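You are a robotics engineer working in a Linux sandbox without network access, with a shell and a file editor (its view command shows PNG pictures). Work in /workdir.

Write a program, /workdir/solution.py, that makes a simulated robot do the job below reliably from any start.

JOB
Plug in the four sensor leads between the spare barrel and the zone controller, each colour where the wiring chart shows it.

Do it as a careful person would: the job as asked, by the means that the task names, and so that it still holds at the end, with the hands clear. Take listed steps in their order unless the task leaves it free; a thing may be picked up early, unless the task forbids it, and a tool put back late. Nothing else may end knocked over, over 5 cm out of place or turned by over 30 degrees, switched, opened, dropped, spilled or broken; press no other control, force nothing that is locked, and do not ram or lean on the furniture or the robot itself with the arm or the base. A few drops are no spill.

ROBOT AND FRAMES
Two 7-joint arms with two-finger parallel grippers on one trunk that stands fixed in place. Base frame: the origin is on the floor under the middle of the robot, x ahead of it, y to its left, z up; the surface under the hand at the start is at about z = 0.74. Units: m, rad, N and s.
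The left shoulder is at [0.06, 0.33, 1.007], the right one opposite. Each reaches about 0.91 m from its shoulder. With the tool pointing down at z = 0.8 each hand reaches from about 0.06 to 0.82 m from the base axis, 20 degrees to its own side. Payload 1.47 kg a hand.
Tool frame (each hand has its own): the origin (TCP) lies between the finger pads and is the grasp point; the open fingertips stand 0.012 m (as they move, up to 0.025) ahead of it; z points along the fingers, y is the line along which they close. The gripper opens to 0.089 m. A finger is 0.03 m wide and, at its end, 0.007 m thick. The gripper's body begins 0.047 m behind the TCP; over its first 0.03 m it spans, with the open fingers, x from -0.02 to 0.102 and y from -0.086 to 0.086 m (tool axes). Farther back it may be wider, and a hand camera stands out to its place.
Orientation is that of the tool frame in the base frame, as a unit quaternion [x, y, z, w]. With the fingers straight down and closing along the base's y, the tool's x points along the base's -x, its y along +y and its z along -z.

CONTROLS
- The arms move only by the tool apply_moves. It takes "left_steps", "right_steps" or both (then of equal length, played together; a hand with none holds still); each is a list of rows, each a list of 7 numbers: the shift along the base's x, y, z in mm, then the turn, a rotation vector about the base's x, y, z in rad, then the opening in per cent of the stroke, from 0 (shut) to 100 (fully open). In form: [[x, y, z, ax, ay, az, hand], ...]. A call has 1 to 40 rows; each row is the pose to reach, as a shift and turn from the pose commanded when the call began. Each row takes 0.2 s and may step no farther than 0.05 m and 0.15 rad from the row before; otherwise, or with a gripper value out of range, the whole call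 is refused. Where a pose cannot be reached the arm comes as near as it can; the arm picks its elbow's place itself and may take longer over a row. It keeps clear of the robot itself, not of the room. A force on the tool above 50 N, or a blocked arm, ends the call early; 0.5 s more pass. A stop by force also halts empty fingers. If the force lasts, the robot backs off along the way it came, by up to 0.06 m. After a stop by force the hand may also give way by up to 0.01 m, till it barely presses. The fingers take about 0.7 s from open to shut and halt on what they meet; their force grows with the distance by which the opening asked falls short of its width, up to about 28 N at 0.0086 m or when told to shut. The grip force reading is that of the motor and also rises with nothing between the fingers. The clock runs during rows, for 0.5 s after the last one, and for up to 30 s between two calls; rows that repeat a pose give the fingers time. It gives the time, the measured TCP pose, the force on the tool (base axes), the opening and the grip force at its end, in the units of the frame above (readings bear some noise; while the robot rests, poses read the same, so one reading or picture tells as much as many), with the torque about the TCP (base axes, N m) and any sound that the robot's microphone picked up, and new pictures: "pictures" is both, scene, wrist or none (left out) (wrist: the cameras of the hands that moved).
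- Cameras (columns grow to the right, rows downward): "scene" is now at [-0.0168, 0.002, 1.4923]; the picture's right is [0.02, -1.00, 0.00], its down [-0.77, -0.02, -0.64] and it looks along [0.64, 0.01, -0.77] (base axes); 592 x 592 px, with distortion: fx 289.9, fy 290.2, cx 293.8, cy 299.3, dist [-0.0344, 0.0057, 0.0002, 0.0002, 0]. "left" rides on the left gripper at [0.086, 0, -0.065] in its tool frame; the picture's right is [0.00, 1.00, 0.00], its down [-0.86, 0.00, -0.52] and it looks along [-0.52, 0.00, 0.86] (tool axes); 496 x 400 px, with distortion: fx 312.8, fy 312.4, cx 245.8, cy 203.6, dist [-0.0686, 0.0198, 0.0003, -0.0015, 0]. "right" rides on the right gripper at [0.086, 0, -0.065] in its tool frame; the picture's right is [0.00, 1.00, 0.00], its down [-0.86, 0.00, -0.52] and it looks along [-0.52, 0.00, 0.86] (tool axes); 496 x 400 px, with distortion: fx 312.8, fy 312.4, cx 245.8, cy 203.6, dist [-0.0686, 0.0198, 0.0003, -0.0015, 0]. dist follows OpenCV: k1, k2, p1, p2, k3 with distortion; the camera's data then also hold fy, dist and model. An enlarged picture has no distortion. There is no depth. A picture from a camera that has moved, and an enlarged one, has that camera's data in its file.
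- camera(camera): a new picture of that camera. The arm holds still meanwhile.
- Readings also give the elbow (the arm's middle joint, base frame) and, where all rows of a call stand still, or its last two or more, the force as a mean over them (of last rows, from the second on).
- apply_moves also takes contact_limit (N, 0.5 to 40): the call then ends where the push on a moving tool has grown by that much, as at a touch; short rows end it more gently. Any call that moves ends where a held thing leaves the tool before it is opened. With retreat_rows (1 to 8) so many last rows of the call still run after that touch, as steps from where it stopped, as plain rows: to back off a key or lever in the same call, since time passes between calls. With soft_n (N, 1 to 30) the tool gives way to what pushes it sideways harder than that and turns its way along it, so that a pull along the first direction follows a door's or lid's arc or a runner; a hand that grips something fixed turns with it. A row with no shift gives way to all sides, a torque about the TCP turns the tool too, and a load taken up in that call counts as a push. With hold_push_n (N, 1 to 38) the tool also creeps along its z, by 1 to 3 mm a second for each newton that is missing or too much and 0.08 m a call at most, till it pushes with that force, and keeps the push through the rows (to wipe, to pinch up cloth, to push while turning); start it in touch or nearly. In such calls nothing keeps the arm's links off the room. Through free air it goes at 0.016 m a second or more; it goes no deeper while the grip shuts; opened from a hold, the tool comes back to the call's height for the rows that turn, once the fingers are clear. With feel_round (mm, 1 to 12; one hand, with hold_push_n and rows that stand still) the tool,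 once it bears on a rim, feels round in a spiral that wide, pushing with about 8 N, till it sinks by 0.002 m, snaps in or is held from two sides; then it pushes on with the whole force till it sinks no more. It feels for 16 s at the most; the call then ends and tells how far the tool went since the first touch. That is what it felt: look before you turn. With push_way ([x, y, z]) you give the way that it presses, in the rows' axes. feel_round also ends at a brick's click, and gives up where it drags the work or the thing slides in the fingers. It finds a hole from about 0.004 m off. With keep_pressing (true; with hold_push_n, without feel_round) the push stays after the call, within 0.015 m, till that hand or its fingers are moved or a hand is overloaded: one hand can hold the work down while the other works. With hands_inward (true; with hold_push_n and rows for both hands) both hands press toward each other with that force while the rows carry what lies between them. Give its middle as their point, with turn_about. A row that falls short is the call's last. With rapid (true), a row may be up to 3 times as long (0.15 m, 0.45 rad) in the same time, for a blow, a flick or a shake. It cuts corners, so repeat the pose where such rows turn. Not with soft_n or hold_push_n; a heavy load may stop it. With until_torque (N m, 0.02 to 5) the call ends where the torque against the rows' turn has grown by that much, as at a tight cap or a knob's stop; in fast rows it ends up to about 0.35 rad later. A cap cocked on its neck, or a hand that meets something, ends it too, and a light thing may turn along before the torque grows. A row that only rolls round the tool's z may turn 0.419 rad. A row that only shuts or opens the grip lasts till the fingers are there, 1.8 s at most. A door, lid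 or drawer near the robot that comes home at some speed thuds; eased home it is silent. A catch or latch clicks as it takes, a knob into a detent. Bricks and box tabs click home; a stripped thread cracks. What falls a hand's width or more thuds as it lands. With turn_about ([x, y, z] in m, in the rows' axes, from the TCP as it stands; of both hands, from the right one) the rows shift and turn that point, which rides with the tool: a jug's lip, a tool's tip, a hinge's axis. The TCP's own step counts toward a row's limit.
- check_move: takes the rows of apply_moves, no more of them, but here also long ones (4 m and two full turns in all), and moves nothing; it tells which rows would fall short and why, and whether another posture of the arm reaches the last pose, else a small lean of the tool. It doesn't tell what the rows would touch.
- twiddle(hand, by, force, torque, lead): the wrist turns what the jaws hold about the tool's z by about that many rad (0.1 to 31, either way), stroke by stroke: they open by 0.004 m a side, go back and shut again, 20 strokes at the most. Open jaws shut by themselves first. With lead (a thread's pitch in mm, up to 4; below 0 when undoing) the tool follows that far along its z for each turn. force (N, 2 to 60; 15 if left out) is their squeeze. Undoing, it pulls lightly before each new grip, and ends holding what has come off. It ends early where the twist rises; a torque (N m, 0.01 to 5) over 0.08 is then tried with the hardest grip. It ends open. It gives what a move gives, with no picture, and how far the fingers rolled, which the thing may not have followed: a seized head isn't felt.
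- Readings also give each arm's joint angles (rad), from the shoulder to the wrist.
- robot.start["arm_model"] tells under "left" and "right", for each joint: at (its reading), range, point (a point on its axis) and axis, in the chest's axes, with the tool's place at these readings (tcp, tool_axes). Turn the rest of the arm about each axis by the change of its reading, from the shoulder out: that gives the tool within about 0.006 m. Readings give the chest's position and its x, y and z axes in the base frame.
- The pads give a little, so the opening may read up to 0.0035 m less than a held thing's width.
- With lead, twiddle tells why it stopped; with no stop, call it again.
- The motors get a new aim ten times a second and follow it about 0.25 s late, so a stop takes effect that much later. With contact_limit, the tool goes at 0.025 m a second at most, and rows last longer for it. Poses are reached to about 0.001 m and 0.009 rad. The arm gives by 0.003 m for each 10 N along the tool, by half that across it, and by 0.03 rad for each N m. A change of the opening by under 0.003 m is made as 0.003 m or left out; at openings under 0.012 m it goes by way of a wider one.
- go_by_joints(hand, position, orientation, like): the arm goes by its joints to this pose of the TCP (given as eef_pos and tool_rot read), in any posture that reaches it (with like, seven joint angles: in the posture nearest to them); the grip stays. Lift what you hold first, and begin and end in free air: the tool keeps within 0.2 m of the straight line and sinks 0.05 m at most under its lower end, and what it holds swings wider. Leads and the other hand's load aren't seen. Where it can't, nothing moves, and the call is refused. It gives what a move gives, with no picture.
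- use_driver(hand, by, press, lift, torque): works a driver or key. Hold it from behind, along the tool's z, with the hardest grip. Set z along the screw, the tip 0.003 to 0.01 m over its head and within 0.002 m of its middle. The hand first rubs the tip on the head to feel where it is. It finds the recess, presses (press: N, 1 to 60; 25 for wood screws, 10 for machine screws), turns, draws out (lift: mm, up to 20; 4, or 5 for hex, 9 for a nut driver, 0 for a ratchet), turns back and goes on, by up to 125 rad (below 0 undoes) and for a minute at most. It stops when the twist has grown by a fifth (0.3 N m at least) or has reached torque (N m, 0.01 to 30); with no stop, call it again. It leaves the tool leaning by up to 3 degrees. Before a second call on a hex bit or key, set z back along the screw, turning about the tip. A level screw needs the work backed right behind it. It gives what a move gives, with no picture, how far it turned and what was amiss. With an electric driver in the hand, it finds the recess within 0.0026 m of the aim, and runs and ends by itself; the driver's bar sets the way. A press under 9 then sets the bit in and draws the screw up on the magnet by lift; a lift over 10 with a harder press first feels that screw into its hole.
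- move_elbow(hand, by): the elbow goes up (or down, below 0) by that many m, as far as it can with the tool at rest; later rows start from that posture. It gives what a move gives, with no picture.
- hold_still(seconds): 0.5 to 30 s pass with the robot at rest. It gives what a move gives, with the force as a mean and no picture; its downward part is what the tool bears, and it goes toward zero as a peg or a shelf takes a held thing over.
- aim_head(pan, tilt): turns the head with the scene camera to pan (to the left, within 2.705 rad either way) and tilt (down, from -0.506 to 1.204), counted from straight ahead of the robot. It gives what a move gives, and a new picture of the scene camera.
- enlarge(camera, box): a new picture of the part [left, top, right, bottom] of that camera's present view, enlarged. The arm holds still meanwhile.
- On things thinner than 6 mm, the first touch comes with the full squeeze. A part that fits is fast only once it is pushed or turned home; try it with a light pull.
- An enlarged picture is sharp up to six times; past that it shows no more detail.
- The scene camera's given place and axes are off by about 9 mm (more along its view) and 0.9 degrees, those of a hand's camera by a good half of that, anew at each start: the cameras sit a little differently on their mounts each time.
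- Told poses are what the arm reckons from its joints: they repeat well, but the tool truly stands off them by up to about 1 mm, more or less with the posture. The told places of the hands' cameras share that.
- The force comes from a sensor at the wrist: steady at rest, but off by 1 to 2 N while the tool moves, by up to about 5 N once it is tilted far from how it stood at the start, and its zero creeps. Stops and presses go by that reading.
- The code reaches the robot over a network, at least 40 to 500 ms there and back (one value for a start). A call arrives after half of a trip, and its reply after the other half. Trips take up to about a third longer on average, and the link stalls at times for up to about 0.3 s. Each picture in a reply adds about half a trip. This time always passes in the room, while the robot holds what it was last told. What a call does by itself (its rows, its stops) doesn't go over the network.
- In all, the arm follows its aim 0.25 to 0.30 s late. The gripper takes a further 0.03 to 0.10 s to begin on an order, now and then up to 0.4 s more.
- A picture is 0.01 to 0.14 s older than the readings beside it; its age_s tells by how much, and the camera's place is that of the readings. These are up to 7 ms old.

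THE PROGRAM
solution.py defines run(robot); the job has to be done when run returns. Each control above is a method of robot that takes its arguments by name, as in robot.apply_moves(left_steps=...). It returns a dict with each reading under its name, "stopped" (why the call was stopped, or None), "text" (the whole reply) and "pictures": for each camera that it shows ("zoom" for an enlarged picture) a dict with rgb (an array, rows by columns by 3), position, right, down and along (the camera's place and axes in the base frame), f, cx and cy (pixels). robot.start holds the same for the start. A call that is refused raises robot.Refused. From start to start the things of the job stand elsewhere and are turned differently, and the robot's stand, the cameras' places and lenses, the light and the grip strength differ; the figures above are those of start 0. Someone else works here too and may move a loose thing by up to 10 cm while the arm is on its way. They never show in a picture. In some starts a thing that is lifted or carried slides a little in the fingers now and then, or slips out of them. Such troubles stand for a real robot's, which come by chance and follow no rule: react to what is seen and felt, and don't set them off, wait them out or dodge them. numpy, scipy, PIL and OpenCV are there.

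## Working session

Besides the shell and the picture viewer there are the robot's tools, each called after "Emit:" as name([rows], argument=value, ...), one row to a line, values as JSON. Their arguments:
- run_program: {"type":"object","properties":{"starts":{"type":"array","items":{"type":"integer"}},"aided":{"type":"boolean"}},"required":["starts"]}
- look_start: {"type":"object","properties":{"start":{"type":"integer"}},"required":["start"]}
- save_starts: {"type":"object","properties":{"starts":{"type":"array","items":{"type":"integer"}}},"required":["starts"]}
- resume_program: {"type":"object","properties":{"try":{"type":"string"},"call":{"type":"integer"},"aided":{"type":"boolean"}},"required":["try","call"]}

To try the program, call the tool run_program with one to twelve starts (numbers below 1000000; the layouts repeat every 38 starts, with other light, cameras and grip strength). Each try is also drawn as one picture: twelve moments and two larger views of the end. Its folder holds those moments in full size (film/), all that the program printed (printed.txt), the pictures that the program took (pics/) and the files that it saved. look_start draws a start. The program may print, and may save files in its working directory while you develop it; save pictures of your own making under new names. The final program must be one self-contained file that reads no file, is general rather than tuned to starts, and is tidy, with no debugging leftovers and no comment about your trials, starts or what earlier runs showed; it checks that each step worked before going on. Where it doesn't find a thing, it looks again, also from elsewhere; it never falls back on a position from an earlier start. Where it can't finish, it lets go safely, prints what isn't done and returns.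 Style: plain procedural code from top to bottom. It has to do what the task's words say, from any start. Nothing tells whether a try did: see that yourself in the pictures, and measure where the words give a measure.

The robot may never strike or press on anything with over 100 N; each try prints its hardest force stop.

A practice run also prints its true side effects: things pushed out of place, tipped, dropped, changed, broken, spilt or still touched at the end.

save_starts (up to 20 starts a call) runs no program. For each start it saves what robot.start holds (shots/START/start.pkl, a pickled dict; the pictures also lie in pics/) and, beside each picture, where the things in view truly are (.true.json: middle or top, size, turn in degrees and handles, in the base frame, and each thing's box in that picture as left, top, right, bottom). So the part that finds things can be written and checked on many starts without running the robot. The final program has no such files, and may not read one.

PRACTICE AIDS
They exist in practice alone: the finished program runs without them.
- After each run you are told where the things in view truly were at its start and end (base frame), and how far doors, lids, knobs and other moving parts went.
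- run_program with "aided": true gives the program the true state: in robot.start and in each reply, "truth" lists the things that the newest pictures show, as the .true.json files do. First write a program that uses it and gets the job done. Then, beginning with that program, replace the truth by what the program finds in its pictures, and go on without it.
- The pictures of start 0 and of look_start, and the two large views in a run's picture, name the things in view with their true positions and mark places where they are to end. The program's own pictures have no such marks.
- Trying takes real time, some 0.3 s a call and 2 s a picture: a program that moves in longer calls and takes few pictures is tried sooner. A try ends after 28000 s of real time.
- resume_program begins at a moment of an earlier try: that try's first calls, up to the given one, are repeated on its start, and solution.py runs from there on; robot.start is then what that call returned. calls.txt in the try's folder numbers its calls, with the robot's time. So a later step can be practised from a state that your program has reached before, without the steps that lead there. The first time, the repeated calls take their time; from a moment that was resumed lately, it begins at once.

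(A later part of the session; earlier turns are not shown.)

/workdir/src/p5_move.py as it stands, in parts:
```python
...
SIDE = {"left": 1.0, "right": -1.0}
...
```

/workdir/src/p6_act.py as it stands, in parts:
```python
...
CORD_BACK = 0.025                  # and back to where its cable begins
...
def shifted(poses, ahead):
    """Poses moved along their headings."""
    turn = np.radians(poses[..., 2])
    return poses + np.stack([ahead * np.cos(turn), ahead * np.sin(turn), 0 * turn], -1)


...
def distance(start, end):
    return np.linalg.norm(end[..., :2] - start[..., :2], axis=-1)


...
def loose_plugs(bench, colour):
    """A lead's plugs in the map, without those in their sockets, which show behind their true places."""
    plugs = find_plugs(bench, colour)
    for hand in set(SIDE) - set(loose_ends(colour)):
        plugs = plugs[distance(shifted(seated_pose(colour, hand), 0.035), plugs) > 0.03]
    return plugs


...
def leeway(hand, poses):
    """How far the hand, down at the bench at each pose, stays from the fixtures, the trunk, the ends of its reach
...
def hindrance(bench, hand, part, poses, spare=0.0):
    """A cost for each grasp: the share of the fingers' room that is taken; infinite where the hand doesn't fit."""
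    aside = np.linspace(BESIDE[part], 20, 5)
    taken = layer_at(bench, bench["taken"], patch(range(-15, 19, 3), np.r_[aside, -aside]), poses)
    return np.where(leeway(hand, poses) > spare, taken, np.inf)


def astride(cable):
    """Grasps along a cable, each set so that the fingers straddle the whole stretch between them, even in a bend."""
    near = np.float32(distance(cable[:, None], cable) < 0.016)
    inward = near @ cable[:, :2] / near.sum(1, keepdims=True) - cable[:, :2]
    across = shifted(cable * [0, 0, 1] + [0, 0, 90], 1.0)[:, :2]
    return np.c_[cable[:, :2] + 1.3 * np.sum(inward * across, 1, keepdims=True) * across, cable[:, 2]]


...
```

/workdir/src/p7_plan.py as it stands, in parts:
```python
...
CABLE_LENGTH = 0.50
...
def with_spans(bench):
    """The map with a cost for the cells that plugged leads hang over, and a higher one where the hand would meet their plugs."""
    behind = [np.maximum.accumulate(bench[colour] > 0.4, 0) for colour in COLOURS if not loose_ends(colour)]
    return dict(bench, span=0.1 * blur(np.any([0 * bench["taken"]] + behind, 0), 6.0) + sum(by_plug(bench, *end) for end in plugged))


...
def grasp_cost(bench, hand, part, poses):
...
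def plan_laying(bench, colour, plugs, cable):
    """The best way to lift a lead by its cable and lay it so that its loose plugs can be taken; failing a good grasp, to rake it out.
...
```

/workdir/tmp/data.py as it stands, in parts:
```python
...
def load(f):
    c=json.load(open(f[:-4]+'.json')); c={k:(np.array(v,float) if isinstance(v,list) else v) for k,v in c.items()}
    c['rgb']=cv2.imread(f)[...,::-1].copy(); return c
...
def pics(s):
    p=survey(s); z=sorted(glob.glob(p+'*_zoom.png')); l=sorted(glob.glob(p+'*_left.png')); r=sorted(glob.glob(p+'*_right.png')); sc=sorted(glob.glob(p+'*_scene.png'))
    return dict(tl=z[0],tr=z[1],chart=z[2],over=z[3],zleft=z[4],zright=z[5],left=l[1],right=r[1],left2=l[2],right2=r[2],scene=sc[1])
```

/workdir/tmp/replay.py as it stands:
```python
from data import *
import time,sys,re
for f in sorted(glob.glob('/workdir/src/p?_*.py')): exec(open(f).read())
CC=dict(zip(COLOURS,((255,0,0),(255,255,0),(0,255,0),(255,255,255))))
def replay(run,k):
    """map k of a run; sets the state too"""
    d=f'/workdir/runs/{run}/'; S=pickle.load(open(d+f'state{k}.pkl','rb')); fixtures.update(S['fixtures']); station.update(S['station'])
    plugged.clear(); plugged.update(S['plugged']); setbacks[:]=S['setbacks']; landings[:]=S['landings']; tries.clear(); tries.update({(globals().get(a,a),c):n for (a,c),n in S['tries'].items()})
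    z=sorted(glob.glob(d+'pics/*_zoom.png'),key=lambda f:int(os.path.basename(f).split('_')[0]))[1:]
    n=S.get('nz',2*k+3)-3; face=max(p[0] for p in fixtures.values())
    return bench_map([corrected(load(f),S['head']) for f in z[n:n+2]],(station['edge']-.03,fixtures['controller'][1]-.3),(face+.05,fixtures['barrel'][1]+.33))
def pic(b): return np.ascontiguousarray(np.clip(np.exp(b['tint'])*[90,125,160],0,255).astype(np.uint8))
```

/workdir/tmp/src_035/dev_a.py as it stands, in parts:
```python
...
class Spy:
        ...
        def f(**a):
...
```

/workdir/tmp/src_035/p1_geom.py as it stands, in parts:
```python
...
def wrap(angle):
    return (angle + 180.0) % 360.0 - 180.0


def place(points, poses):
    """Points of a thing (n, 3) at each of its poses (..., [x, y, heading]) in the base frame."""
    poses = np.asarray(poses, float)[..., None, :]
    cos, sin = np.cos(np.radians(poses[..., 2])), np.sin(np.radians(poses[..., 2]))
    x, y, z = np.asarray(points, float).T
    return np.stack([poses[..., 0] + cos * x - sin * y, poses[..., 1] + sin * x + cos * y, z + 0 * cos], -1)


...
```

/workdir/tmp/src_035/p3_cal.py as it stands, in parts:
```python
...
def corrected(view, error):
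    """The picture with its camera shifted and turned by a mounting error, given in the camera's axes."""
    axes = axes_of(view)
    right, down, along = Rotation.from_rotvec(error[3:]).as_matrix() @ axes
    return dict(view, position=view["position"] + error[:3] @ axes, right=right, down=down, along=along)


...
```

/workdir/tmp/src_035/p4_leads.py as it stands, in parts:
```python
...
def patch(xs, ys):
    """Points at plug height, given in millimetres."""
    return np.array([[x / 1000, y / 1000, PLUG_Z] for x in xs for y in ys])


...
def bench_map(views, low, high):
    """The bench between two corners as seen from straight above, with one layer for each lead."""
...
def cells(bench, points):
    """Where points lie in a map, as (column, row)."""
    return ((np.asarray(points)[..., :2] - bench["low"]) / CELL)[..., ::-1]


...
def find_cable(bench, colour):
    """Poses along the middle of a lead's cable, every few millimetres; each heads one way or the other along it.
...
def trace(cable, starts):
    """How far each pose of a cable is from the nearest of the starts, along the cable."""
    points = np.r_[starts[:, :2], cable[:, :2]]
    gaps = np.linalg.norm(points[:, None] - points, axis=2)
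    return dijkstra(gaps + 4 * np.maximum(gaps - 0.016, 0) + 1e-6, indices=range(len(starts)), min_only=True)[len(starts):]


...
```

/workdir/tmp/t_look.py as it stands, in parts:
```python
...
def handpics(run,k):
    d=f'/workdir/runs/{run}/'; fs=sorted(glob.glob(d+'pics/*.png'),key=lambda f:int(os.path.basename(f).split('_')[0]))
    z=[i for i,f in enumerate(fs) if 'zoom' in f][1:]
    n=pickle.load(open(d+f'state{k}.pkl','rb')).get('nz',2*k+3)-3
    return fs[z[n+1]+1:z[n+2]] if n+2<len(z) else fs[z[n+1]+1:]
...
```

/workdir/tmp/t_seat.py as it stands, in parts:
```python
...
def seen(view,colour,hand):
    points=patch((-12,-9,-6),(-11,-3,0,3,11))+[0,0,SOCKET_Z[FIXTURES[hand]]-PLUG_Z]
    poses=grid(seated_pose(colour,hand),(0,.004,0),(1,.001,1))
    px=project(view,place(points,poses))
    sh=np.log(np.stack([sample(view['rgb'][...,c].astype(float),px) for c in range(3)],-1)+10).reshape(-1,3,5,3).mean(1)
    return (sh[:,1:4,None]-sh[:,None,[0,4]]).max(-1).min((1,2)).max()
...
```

```bash
cd /workdir; grep -E "call|FAILED|on_edge|cont6.*STOP|reach" runs/035_start45/log.txt | cut -c1-170; tail -1 runs/035_start45/log.txt | cut -c1-200
```

```text
0 call 20 wL 2.59 right (0.312 -0.406 -162) (0.326 -0.060 1) (0.372 -0.376 -172)
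  on_edge False 3267 1243 -0.008
1 call 43 wC 1.98 left(0.400 -0.165 112) right(0.312 -0.135 -262) (0.460 -0.150 112)
  FAILED look_closely
  FAILED take
2 call 70 gR 2.26 left (0.484 0.096 -0)
3 call 83 gR 2.40 left (0.484 0.120 -0)
4 call 96 gL 1.97 left (0.414 0.135 38) (0.378 -0.110 1) (0.444 0.210 -12)
  on_edge False 1883 0 0.152
5 call 118 gC 1.61 left(0.352 0.024 239) right(0.413 -0.047 -122) (0.322 0.069 239)
6 call 180 wL 2.00 right (0.369 -0.375 -16) (0.352 0.180 1) (0.429 -0.120 14)
  on_edge False 3083 640 -0.008
7 call 202 wL 1.98 left (0.416 -0.130 13) (0.362 0.370 1) (0.431 0.065 13)
  on_edge True 2685 1039 -0.008
  on_edge True 2580 1040 -0.008
  on_edge True 2554 1040 -0.008
8 call 238 rC 3.39 right(0.301 0.063 -74) left(0.258 0.054 287) (0.466 0.138 -74)
9 call 304 yC 1.97 left(0.314 -0.085 95) right(0.275 -0.095 -257) (0.434 -0.100 95)
10 call 371 wR 4.31 left (0.485 0.252 -0)
    379 l  [0.3976, 0.2745, 0.8722] -0 -20 1 o 0.022  left hand out of reach, approached as far as the arm can: row 2 (row 2: joint 1, 7 at its end (1 is at the shoulder)
    380 l  [0.3944, 0.2815, 0.8796] 0 -19 1 o 0.022  left hand out of reach, approached as far as the arm can: row 1 (row 1: joint 1, 7 at its end (1 is at the shoulder);
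    381 l  [0.3963, 0.2791, 0.9021] 1 -19 1 o 0.022  left hand out of reach, approached as far as the arm can: row 1 (row 1: joint 1, 7 at its end (1 is at the shoulder);
11 call 384 wR 8.23 left (0.466 0.063 -0)
    387 l cont6 [0.4667, 0.0638, 0.8276] -1 -20 0 o 0.0  STOP row 2 
  FAILED lower
12 call 395 wR 8.44 left (0.463 0.124 -0)
    398 l cont6 [0.4637, 0.1247, 0.8263] -0 -20 -0 o 0.0  STOP row 2 
  FAILED lower
13 call 406 wR 8.74 left (0.463 0.124 -0)
    409 l cont6 [0.464, 0.125, 0.8263] -0 -20 -0 o 0.0  STOP row 2 
  FAILED lower
14 call 415 wR 8.93 left (0.466 0.063 -0)
    418 l cont6 [0.4666, 0.0628, 0.8273] 0 -20 -0 o 0.0  STOP row 2 
  FAILED lower
15 call 426 wR 9.24 left (0.463 0.124 -0)
    429 l cont6 [0.4639, 0.1244, 0.8263] -0 -20 -0 o 0.0  STOP row 3 
  FAILED lower
16 call 437 wR 9.54 left (0.463 0.124 -0)
{'barrel': array([ 0.51 ,  0.092, -0.25 ]), 'controller': array([ 0.5095, -0.2475, -0.25  ])} {'edge': np.float64(0.18550000000000016), 'end': np.float64(0.272), 'wiring': {'red': {'barrel': 0, 'contr
```

View /workdir/runs/035_start45/maps.png

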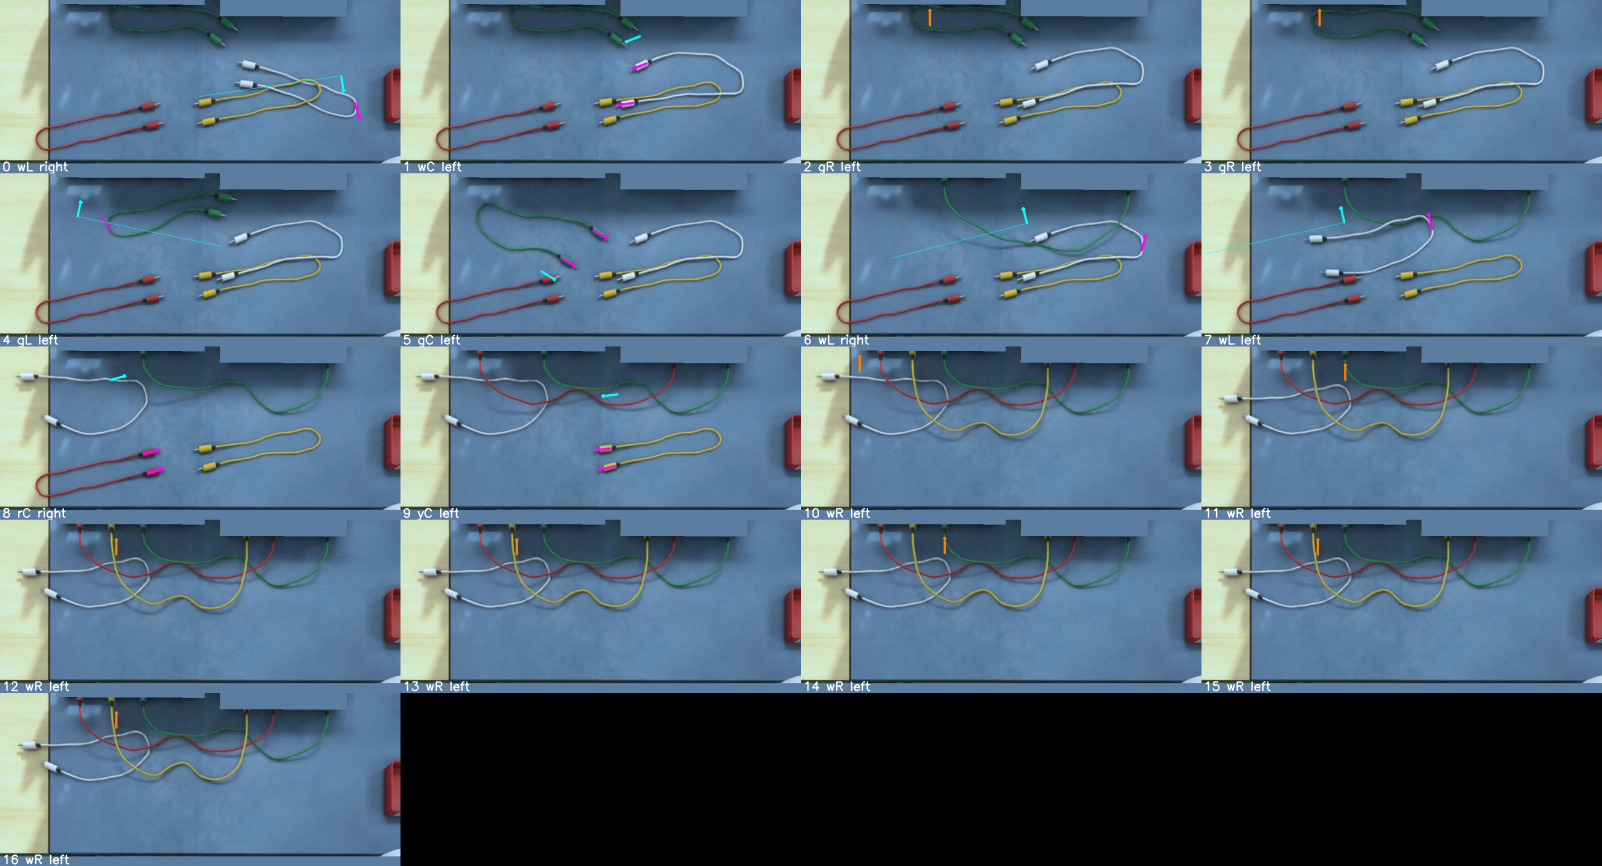

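```bash
cd /workdir/tmp; cat > t_45.py <<'E'
from replay import *
ims=[]
for k in (7,8,12):
    b=with_spans(replay('035_start45',k)); col='white'
    p=loose_plugs(b,col); c=find_cable(b,col); print(k,'plugs',np.round(p,3),len(c))
    im=pic(b); im[b['white']>.4]=(255,0,255); im[b['other']]=(0,0,0)
    for q in cells(b,c): cv2.circle(im,(int(q[0]),int(q[1])),2,(0,255,255),-1)
    ims.append(im[::-1,::-1])
    if k>7:
        lengths=trace(c,shifted(p[:2],-CORD_BACK)) if len(p) else CABLE_LENGTH/2-distance(np.median(c,0),c)
        print('len',lengths.min(),lengths.max(), np.median(c,0))
        print(plan_laying(b,col,p[:2],c))
        g=astride(c); amiss=abs(lengths-.25); uns=np.where(lengths>.02,amiss+2*np.maximum(amiss-.04,0),np.inf)
        for hand,flip in itertools.product(SIDE,range(-540,541,180)):
            cs=uns+grasp_cost(b,hand,'cable',g+[0,0,flip])
            if cs.min()<9: print(hand,flip,'%.2f'%cs.min(),np.round(g[cs.argmin()],3),'%.2f'%lengths[cs.argmin()])
cv2.imwrite('v45.png',cv2.resize(np.vstack(ims),None,fx=.8,fy=.8)[...,::-1])
E
python t_45.py
```

```text
7 plugs [[  0.32    0.092  86.   ]
 [  0.396   0.129  87.   ]
 [  0.182  -0.488 -84.   ]] 146
8 plugs [[  0.182  -0.487 -83.   ]] 132
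len 2.7870442807593383 3.020240331778431 [ 0.4145      0.1325     89.59648514]
(np.float64(2.9696300021867175), <function rake at 0x7f37adc61440>, ('white', 'left', array([ 0.48421106,  0.14042708, -0.25      ])))
left -180 7.63 [3.85000e-01 7.90000e-02 1.37659e+02] 2.82
left 0 7.63 [3.85000e-01 7.90000e-02 1.37659e+02] 2.82
left 180 7.65 [3.84000e-01 8.00000e-02 1.37116e+02] 2.82
right -360 7.63 [3.85000e-01 7.90000e-02 1.37659e+02] 2.82
right -180 7.63 [3.85000e-01 7.90000e-02 1.37659e+02] 2.82
right 0 7.97 [0.424 0.057 2.786] 2.80
12 plugs [[  0.182  -0.482 -83.   ]] 132
len 2.7264019645525486 2.9671739740729257 [ 0.4065      0.1405     98.66291809]
(np.float64(7.24375073667563), <function rake at 0x7f37adc61440>, ('white', 'left', array([ 0.46349983,  0.12442146, -0.25      ])))
left -180 7.60 [3.88000e-01 6.80000e-02 1.35672e+02] 2.75
left 0 7.56 [3.61000e-01 1.06000e-01 1.14185e+02] 2.80
left 180 7.56 [3.60000e-01 1.08000e-01 1.13129e+02] 2.80
right -360 7.56 [3.61000e-01 1.06000e-01 1.14185e+02] 2.80
right -180 7.56 [3.60000e-01 1.08000e-01 1.13129e+02] 2.80
right 0 7.99 [ 0.366  0.244 65.664] 2.94
```

View /workdir/tmp/v45.png

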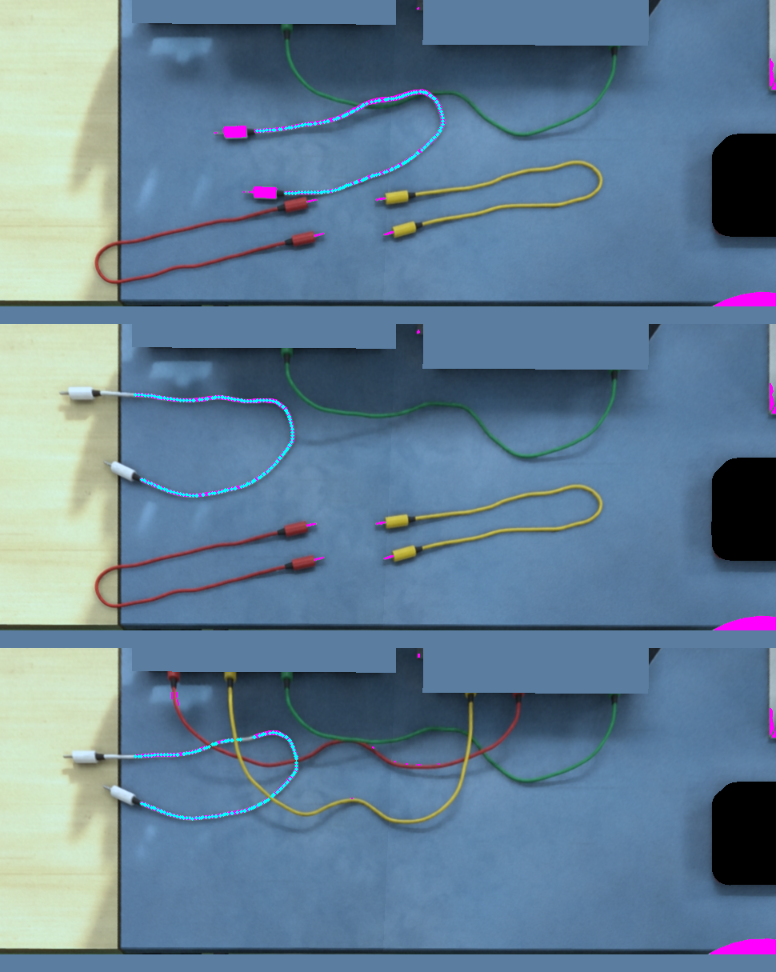

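```bash
cd /workdir; for s in 38 55 66 74; do echo "== $s"; grep -B3 -A1 -E "press.*False" runs/035_start$s/log.txt | grep -v "^--" | cut -c1-175 | head -19; done
```

```text
== 38
  press 293 l True 3/3 4/5 7/3 8/6 8/8 9/10 11/9 13/9* 13/14 14/17 13/3 | yz 0.2,0.2 0.5,-0.2 0.3,-0.3
    307 r  [0.6079, -0.2343, 0.7989] -0 -6 -0 o 0.0127 
    308 r cont3 [0.6215, -0.2343, 0.7987] -0 -6 -0 o 0.0127  STOP row 13
  press 308 r False 1/5 1/9 1/12 1/0 | yz -0.4,-0.4 0.0,-1.1 0.1,-1.2
    313 r  [0.6084, -0.2336, 0.7987] -0 -6 0 o 0.0127 
    314 r cont3 [0.6217, -0.2335, 0.7975] -0 -6 0 o 0.0127  STOP row 12
    315 r hold9 feel5 [0.6282, -0.2337, 0.7954] -0 -4 -0 o 0.0127  the right tool went since the first touch: [0.0058, -0.0005, -0.0003] stopped in row 2 (right hand): it sank
    316 r  [0.6278, -0.2338, 0.7945] -0 -6 0 o 0.0127 
  press 316 r False 7/4 7/8 7/12 7/15 7/19 8/21 8/22 8/29 8/-0 | yz 0.0,-4.3 0.1,-4.2 0.1,-4.1
    326 r  [0.6089, -0.2336, 0.7988] -0 -6 -0 o 0.0127 
    327 r cont3 [0.6215, -0.2335, 0.7976] -0 -6 -0 o 0.0127  STOP row 13
    328 r hold9 feel9 [0.629, -0.2338, 0.7955] 0 -5 -0 o 0.0127  the right tool went since the first touch: [0.0026, -0.0001, 0.0002] stopped in row 2 (right hand): it sank an
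    329 r  [0.6288, -0.2338, 0.7952] 0 -6 -0 o 0.0127 
  press 329 r False 8/4 8/9 8/12 8/15 8/18 8/22 9/25 9/29 9/2 | yz 0.1,-3.6 0.0,-3.4 0.3,-3.4
    339 r  [0.6004, -0.234, 0.798] -0 -6 0 o 0.0127 
== 55
    50 r  [0.3125, 0.0282, 0.7671] 93 -6 -0 o 0.0127 
    63 l  [0.3958, -0.0039, 0.7666] 73 -6 0 o 0.0127 
    70 r  [0.4583, -0.1757, 0.7987] -0 -6 -0 o 0.0127 
  press 71 r False 5/0 6/3 6/8 9/6 10/9 10/11 10/14 11/16 11/20 11/22 11/26 11/29 11/1 | yz 0.1,0.1 0.4,1.8 0.1,1.3
    85 r  [0.4579, -0.1755, 0.7988] -0 -6 0 o 0.0127 
    87 r hold9 feel5 [0.4808, -0.1759, 0.8006] 0 -6 -0 o 0.0127  the right tool went since the first touch: [0.0045, 0.0002, 0.0015] stopped in row 2 (right hand): it sank and
    88 r  [0.4807, -0.1756, 0.8005] -0 -6 -0 o 0.0127 
  press 88 r False 10/5 10/10 10/13 10/15 10/18 10/22 11/25 11/28 11/3 | yz 0.2,1.7 0.3,1.7 0.1,1.6
    98 r  [0.459, -0.1756, 0.7984] -0 -6 0 o 0.0127 
    100 r hold9 feel9 [0.4808, -0.1761, 0.8009] -0 -5 1 o 0.0127  the right tool went since the first touch: [0.0049, -0.0003, 0.003] stopped in row 2 (right hand): it sank an
    101 r  [0.4806, -0.1759, 0.8006] -0 -6 0 o 0.0127 
  press 101 r False 10/5 10/7 10/12 10/14 11/18 11/21 11/23 11/27 11/3 | yz -0.1,1.9 0.3,2.1 0.0,1.9
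    111 r  [0.4508, -0.1754, 0.7986] 0 -6 -0 o 0.0127 
== 66
    171 r  [0.6078, -0.2846, 0.8007] -0 -6 -0 o 0.0128 
  press 172 r True 5/2 6/3 8/3 9/5 10/8 11/9 13/10 15/10* 16/11 16/17 15/1 | yz 1.1,-0.4 1.2,-0.3 1.1,-0.3
    186 l  [0.6083, 0.1087, 0.8218] -0 -6 0 o 0.0128 
  press 187 l False 5/-0 7/0 7/3 8/6 8/11 8/17 8/18 8/23 8/26 8/30 7/1 | yz -0.3,-0.2 -0.4,-1.0 -0.3,-1.1
    199 l  [0.609, 0.1082, 0.8219] -0 -6 0 o 0.0128 
    201 l hold9 feel5 [0.6314, 0.1089, 0.828] 0 -6 1 o 0.0128  the left tool went since the first touch: [0.0029, 0.001, 0.0072] stopped in row 2 (left hand): it sank and bear
    202 l  [0.6311, 0.1094, 0.8278] 0 -6 0 o 0.0128 
  press 202 l False 10/6 10/9 10/13 11/16 11/19 11/22 11/26 11/28 11/3 | yz 0.4,5.7 0.3,5.5 0.5,5.4
    212 l  [0.6094, 0.1089, 0.8221] -0 -6 -0 o 0.0128 
    214 l hold9 feel9 [0.6316, 0.1096, 0.8283] -1 -5 1 o 0.0128  the left tool went since the first touch: [0.0028, 0.0009, 0.0075]
    215 l  [0.6313, 0.1095, 0.828] -0 -6 0 o 0.0128 
  press 215 l False 10/11 10/15 11/18 11/22 11/26 11/29 11/7 | yz 0.2,5.6 0.2,5.7 0.3,5.4
    223 l  [0.6052, 0.1168, 0.8244] 1 -6 1 o 0.0128 
== 74
  press 114 r True 4/2 5/5 6/4 8/6 9/8 10/12 10/14 14/11* 14/12 15/16 14/1 | yz 1.5,-0.4 1.7,-0.3 1.5,-0.4
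    128 l  [0.6092, 0.1932, 0.8231] 1 -6 -0 o 0.0129 
    129 l cont3 [0.6208, 0.1929, 0.8228] 1 -6 -0 o 0.0129  STOP row 11
  press 129 l False 0/5 0/9 0/14 0/0 | yz -0.2,-0.0 -0.5,-0.1 -0.2,0.2
    134 l  [0.6092, 0.1931, 0.8234] 1 -6 0 o 0.0129 
    298 l  [0.5, -0.1223, 0.7675] 56 -6 -0 o 0.0129 
    305 r  [0.6084, -0.1613, 0.799] 0 -6 0 o 0.0129 
    306 r cont3 [0.6197, -0.1607, 0.7983] 0 -6 0 o 0.0129  STOP row 11
  press 306 r False 0/4 0/8 0/13 0/1 | yz -0.0,-0.4 0.1,-0.4 -0.1,0.4
    311 r  [0.6084, -0.1613, 0.7994] 0 -6 -0 o 0.0129 
    312 r cont3 [0.6198, -0.1614, 0.799] 0 -6 -0 o 0.0129  STOP row 11
    313 r hold9 feel5 [0.6244, -0.1589, 0.7927] 0 -4 -1 o 0.0129  the right tool went since the first touch: [0.0044, 0.002, -0.0066]
    314 r  [0.6241, -0.1592, 0.7917] 0 -6 -0 o 0.0129 
  press 314 r False 4/13 4/10 | yz 1.5,-7.4 1.5,-7.6 1.5,-7.6
    317 r  [0.6117, -0.1621, 0.7986] 0 -6 -0 o 0.0129 
```

```bash
cd /workdir; for s in 43 49 75 78; do echo "== $s $(tail -1 runs/035_start$s/log.txt | cut -c1-105)"; grep -E -B3 "FAILED (lower|look_c)" runs/035_start$s/log.txt | grep -E "call|cont|FAILED l" | cut -c1-110; done; grep -A6 "^5 call" runs/035_start43/log.txt | cut -c1-120
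```

```text
== 43 {'barrel': array([ 0.6615,  0.1925, -0.5   ]), 'controller': array([ 0.6605, -0.148 , -0.25  ])} {'edge':
1 call 83 gL 1.70 left (0.609 0.356 26) (0.462 -0.037 1) (0.429 0.266 6)
  FAILED look_closely
2 call 90 gL 2.04 left (0.609 0.356 26) (0.453 -0.038 1) (0.474 0.266 -4)
  FAILED look_closely
3 call 97 gL 2.40 left (0.609 0.356 26) (0.462 -0.037 1) (0.429 0.266 6)
  FAILED look_closely
4 call 104 gL 2.64 left (0.580 0.296 71) (0.441 -0.035 1) (0.490 0.266 -9)
    109 l cont6 [0.5889, 0.2898, 0.8193] 63 -0 -1 o 0.022  STOP row 3 
  FAILED lower
== 49 {'barrel': array([0.561 , 0.1425, 0.    ]), 'controller': array([ 0.559 , -0.1965,  0.25  ])} {'edge': np
1 call 29 wL 2.08 right (0.456 -0.248 9) (0.362 0.050 1) (0.471 -0.263 19)
    35 r cont3 [0.4565, -0.2547, 0.7692] 11 0 -0 o 0.022  STOP row 9 
  FAILED lower
2 call 41 wL 2.44 right (0.459 -0.248 19) (0.353 0.055 1) (0.459 -0.263 19)
    47 r cont3 [0.4596, -0.2548, 0.7691] 20 -0 -0 o 0.022  STOP row 9 
  FAILED lower
7 call 276 wC 0.82 right(0.345 -0.284 -71) left(0.439 -0.242 -43) (0.270 -0.284 -71)
  FAILED look_closely
== 75 {'barrel': array([ 0.5595,  0.0925, -0.25  ]), 'controller': array([ 0.558 , -0.2455,  0.    ])} {'edge':
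0 call 18 gL 1.72 left (0.427 0.183 -23) (0.369 -0.124 1) (0.442 0.183 -13)
    24 l cont3 [0.4315, 0.1857, 0.7691] -23 0 0 o 0.0221  STOP row 9 
  FAILED lower
== 78 {'barrel': array([0.61  , 0.1445, 0.25  ]), 'controller': array([ 0.6085, -0.1975, -0.25  ])} {'edge': np
0 call 18 gL 1.70 left (0.461 0.277 -23) (0.387 -0.141 1) (0.506 0.142 -23)
    24 l cont3 [0.4655, 0.2728, 0.7686] -25 0 0 o 0.0216  STOP row 9 
  FAILED lower
5 call 115 gL 2.73 left (0.553 0.216 252) (0.460 -0.060 1) (0.508 0.276 172)
    125 l  [0.5659, 0.2367, 0.766] -107 -0 0 o 0.0027 
    126 l cont6 [0.5678, 0.2379, 0.8472] -107 -0 0 o 0.0027  STOP row 5 
  FAILED take
6 call 135 gR 2.79 left (0.626 0.225 -0)
    136 l  [0.5963, 0.2248, 0.8497] -0 -20 -0 o 0.0 
    141 l  [0.5513, 0.2258, 0.8497] -0 -20 -0 o 0.0 
```

View /workdir/runs/035_start43/maps.png

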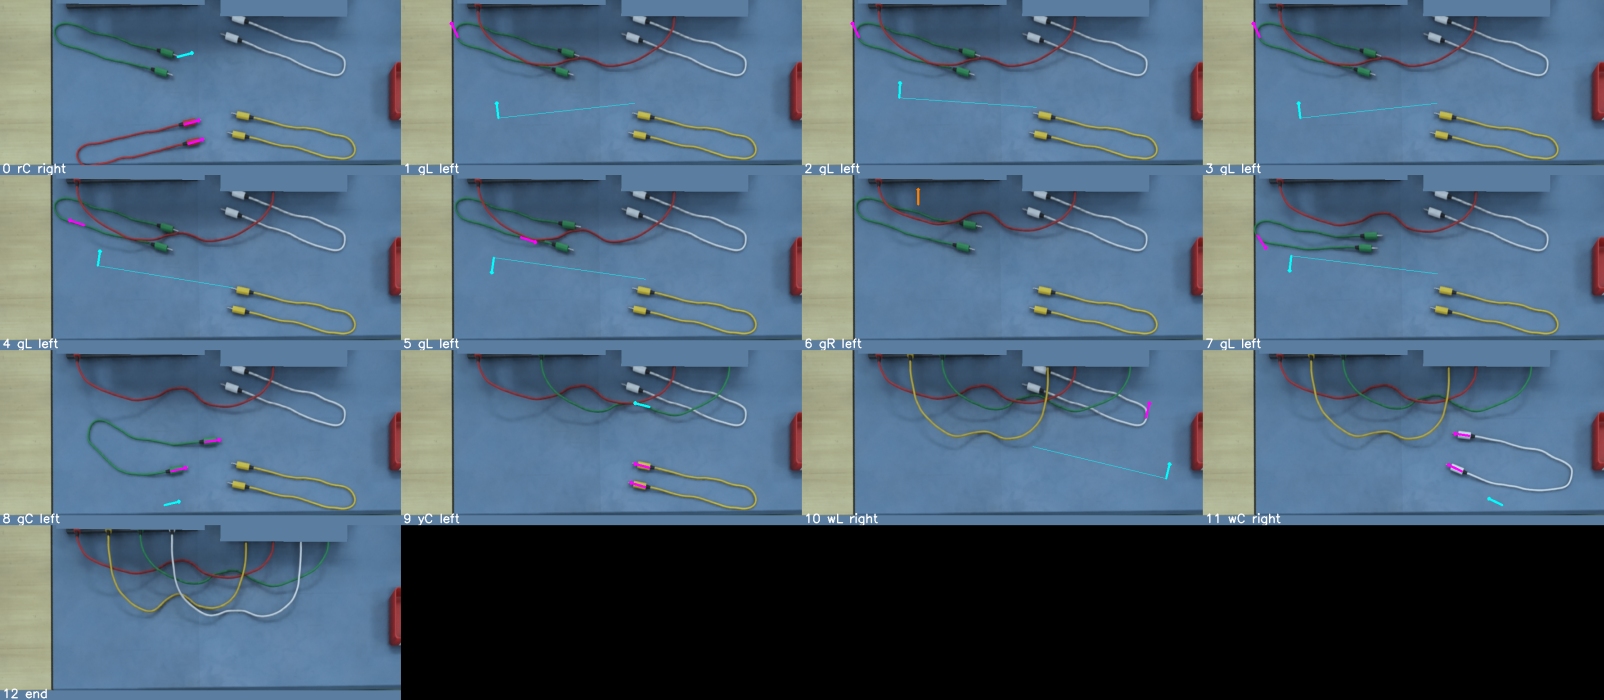

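```bash
cd /workdir/tmp; cat > t_foot.py <<'E'
from replay import *
out=[]
for run,k,hand,col,g,c0,c1 in (('035_start43',1,'left','green',(0.609,0.356,26),83,90),('035_start49',1,'right','white',(0.456,-0.248,9),29,41),('035_start75',0,'left','green',(0.427,0.183,-23),18,30),('035_start78',0,'left','green',(0.461,0.277,-23),18,30)):
    replay(run,k); d=f'/workdir/runs/{run}/'; S=pickle.load(open(d+f'state{k}.pkl','rb'))
    calls=[l.split() for l in open(d+'calls.txt')]
    cams=[int(c[0]) for c in calls if c[3]=='camera']
    fs=sorted([f for f in glob.glob(d+'pics/*.png') if f.endswith(('_left.png','_right.png')) and not os.path.basename(f).startswith('000')],key=lambda f:int(os.path.basename(f).split('_')[0]))
    i=[j for j,c in enumerate(cams) if c0<c<c1][0]; f=fs[i]
    grasp=np.array(g,float); v=corrected(load(f),S['errors'][hand]); b=bench_map([v],grasp[:2]-.09,grasp[:2]+.09)
    cab=find_cable(b,col); seen=astride(cab); seen=np.r_[seen,seen+[0,0,180]]
    off,turn=distance(grasp,seen),wrap(seen[:,2]-grasp[2]); seen[:,2]=grasp[2]+turn; taken=hindrance(b,hand,'cable',seen)
    near=(off<.03)&(abs(turn)<45); print(run,os.path.basename(f),len(cab),near.sum(),np.round(taken[near],2),np.round(leeway(hand,seen[near]),3))
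    im=cv2.resize(pic(b),None,fx=2.2,fy=2.2,interpolation=cv2.INTER_CUBIC)
    for q in cells(b,cab)*2.2: cv2.circle(im,(int(q[0]),int(q[1])),1,(255,255,0),-1)
    able=near&(taken<.15)
    P=[(grasp,(255,0,255))]+([(seen[np.where(able,off+abs(turn)/2000+.5*taken,np.inf).argmin()],(0,255,255))] if able.any() else [])
    for p,c in P:
        for s in (1,-1): cv2.polylines(im,[np.int32(cells(b,place(patch((-15,15),(11*s,18*s))[[0,1,3,2]],p))*2.2)],True,c,1)
    out.append(im[:390,:390][::-1,::-1])
cv2.imwrite('vfoot.png',np.hstack(out)[...,::-1])
E
python t_foot.py
```

```text
035_start43 110_left.png 73 15 [inf inf inf inf inf inf inf inf inf inf inf inf inf inf inf] [-0.006 -0.008 -0.009 -0.01  -0.011 -0.011 -0.011 -0.01  -0.01  -0.007
 -0.008 -0.009 -0.01  -0.01  -0.009]
035_start49 041_right.png 73 12 [0.01 0.01 0.01 0.   0.01 0.01 0.01 0.01 0.   0.03 0.03 0.02] [0.058 0.055 0.053 0.048 0.041 0.039 0.031 0.027 0.021 0.06  0.064 0.063]
035_start75 026_left.png 72 14 [0.03 0.02 0.02 0.01 0.01 0.   0.   0.   0.   0.   0.   0.   0.   0.  ] [0.093 0.092 0.087 0.08  0.082 0.064 0.071 0.055 0.061 0.049 0.053 0.043
 0.046 0.046]
035_start78 026_left.png 58 10 [0.13 0.1  0.05 0.02 0.01 0.   0.1  0.08 0.06 0.11] [0.107 0.106 0.1   0.092 0.077 0.079 0.065 0.068 0.071 0.063]
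```

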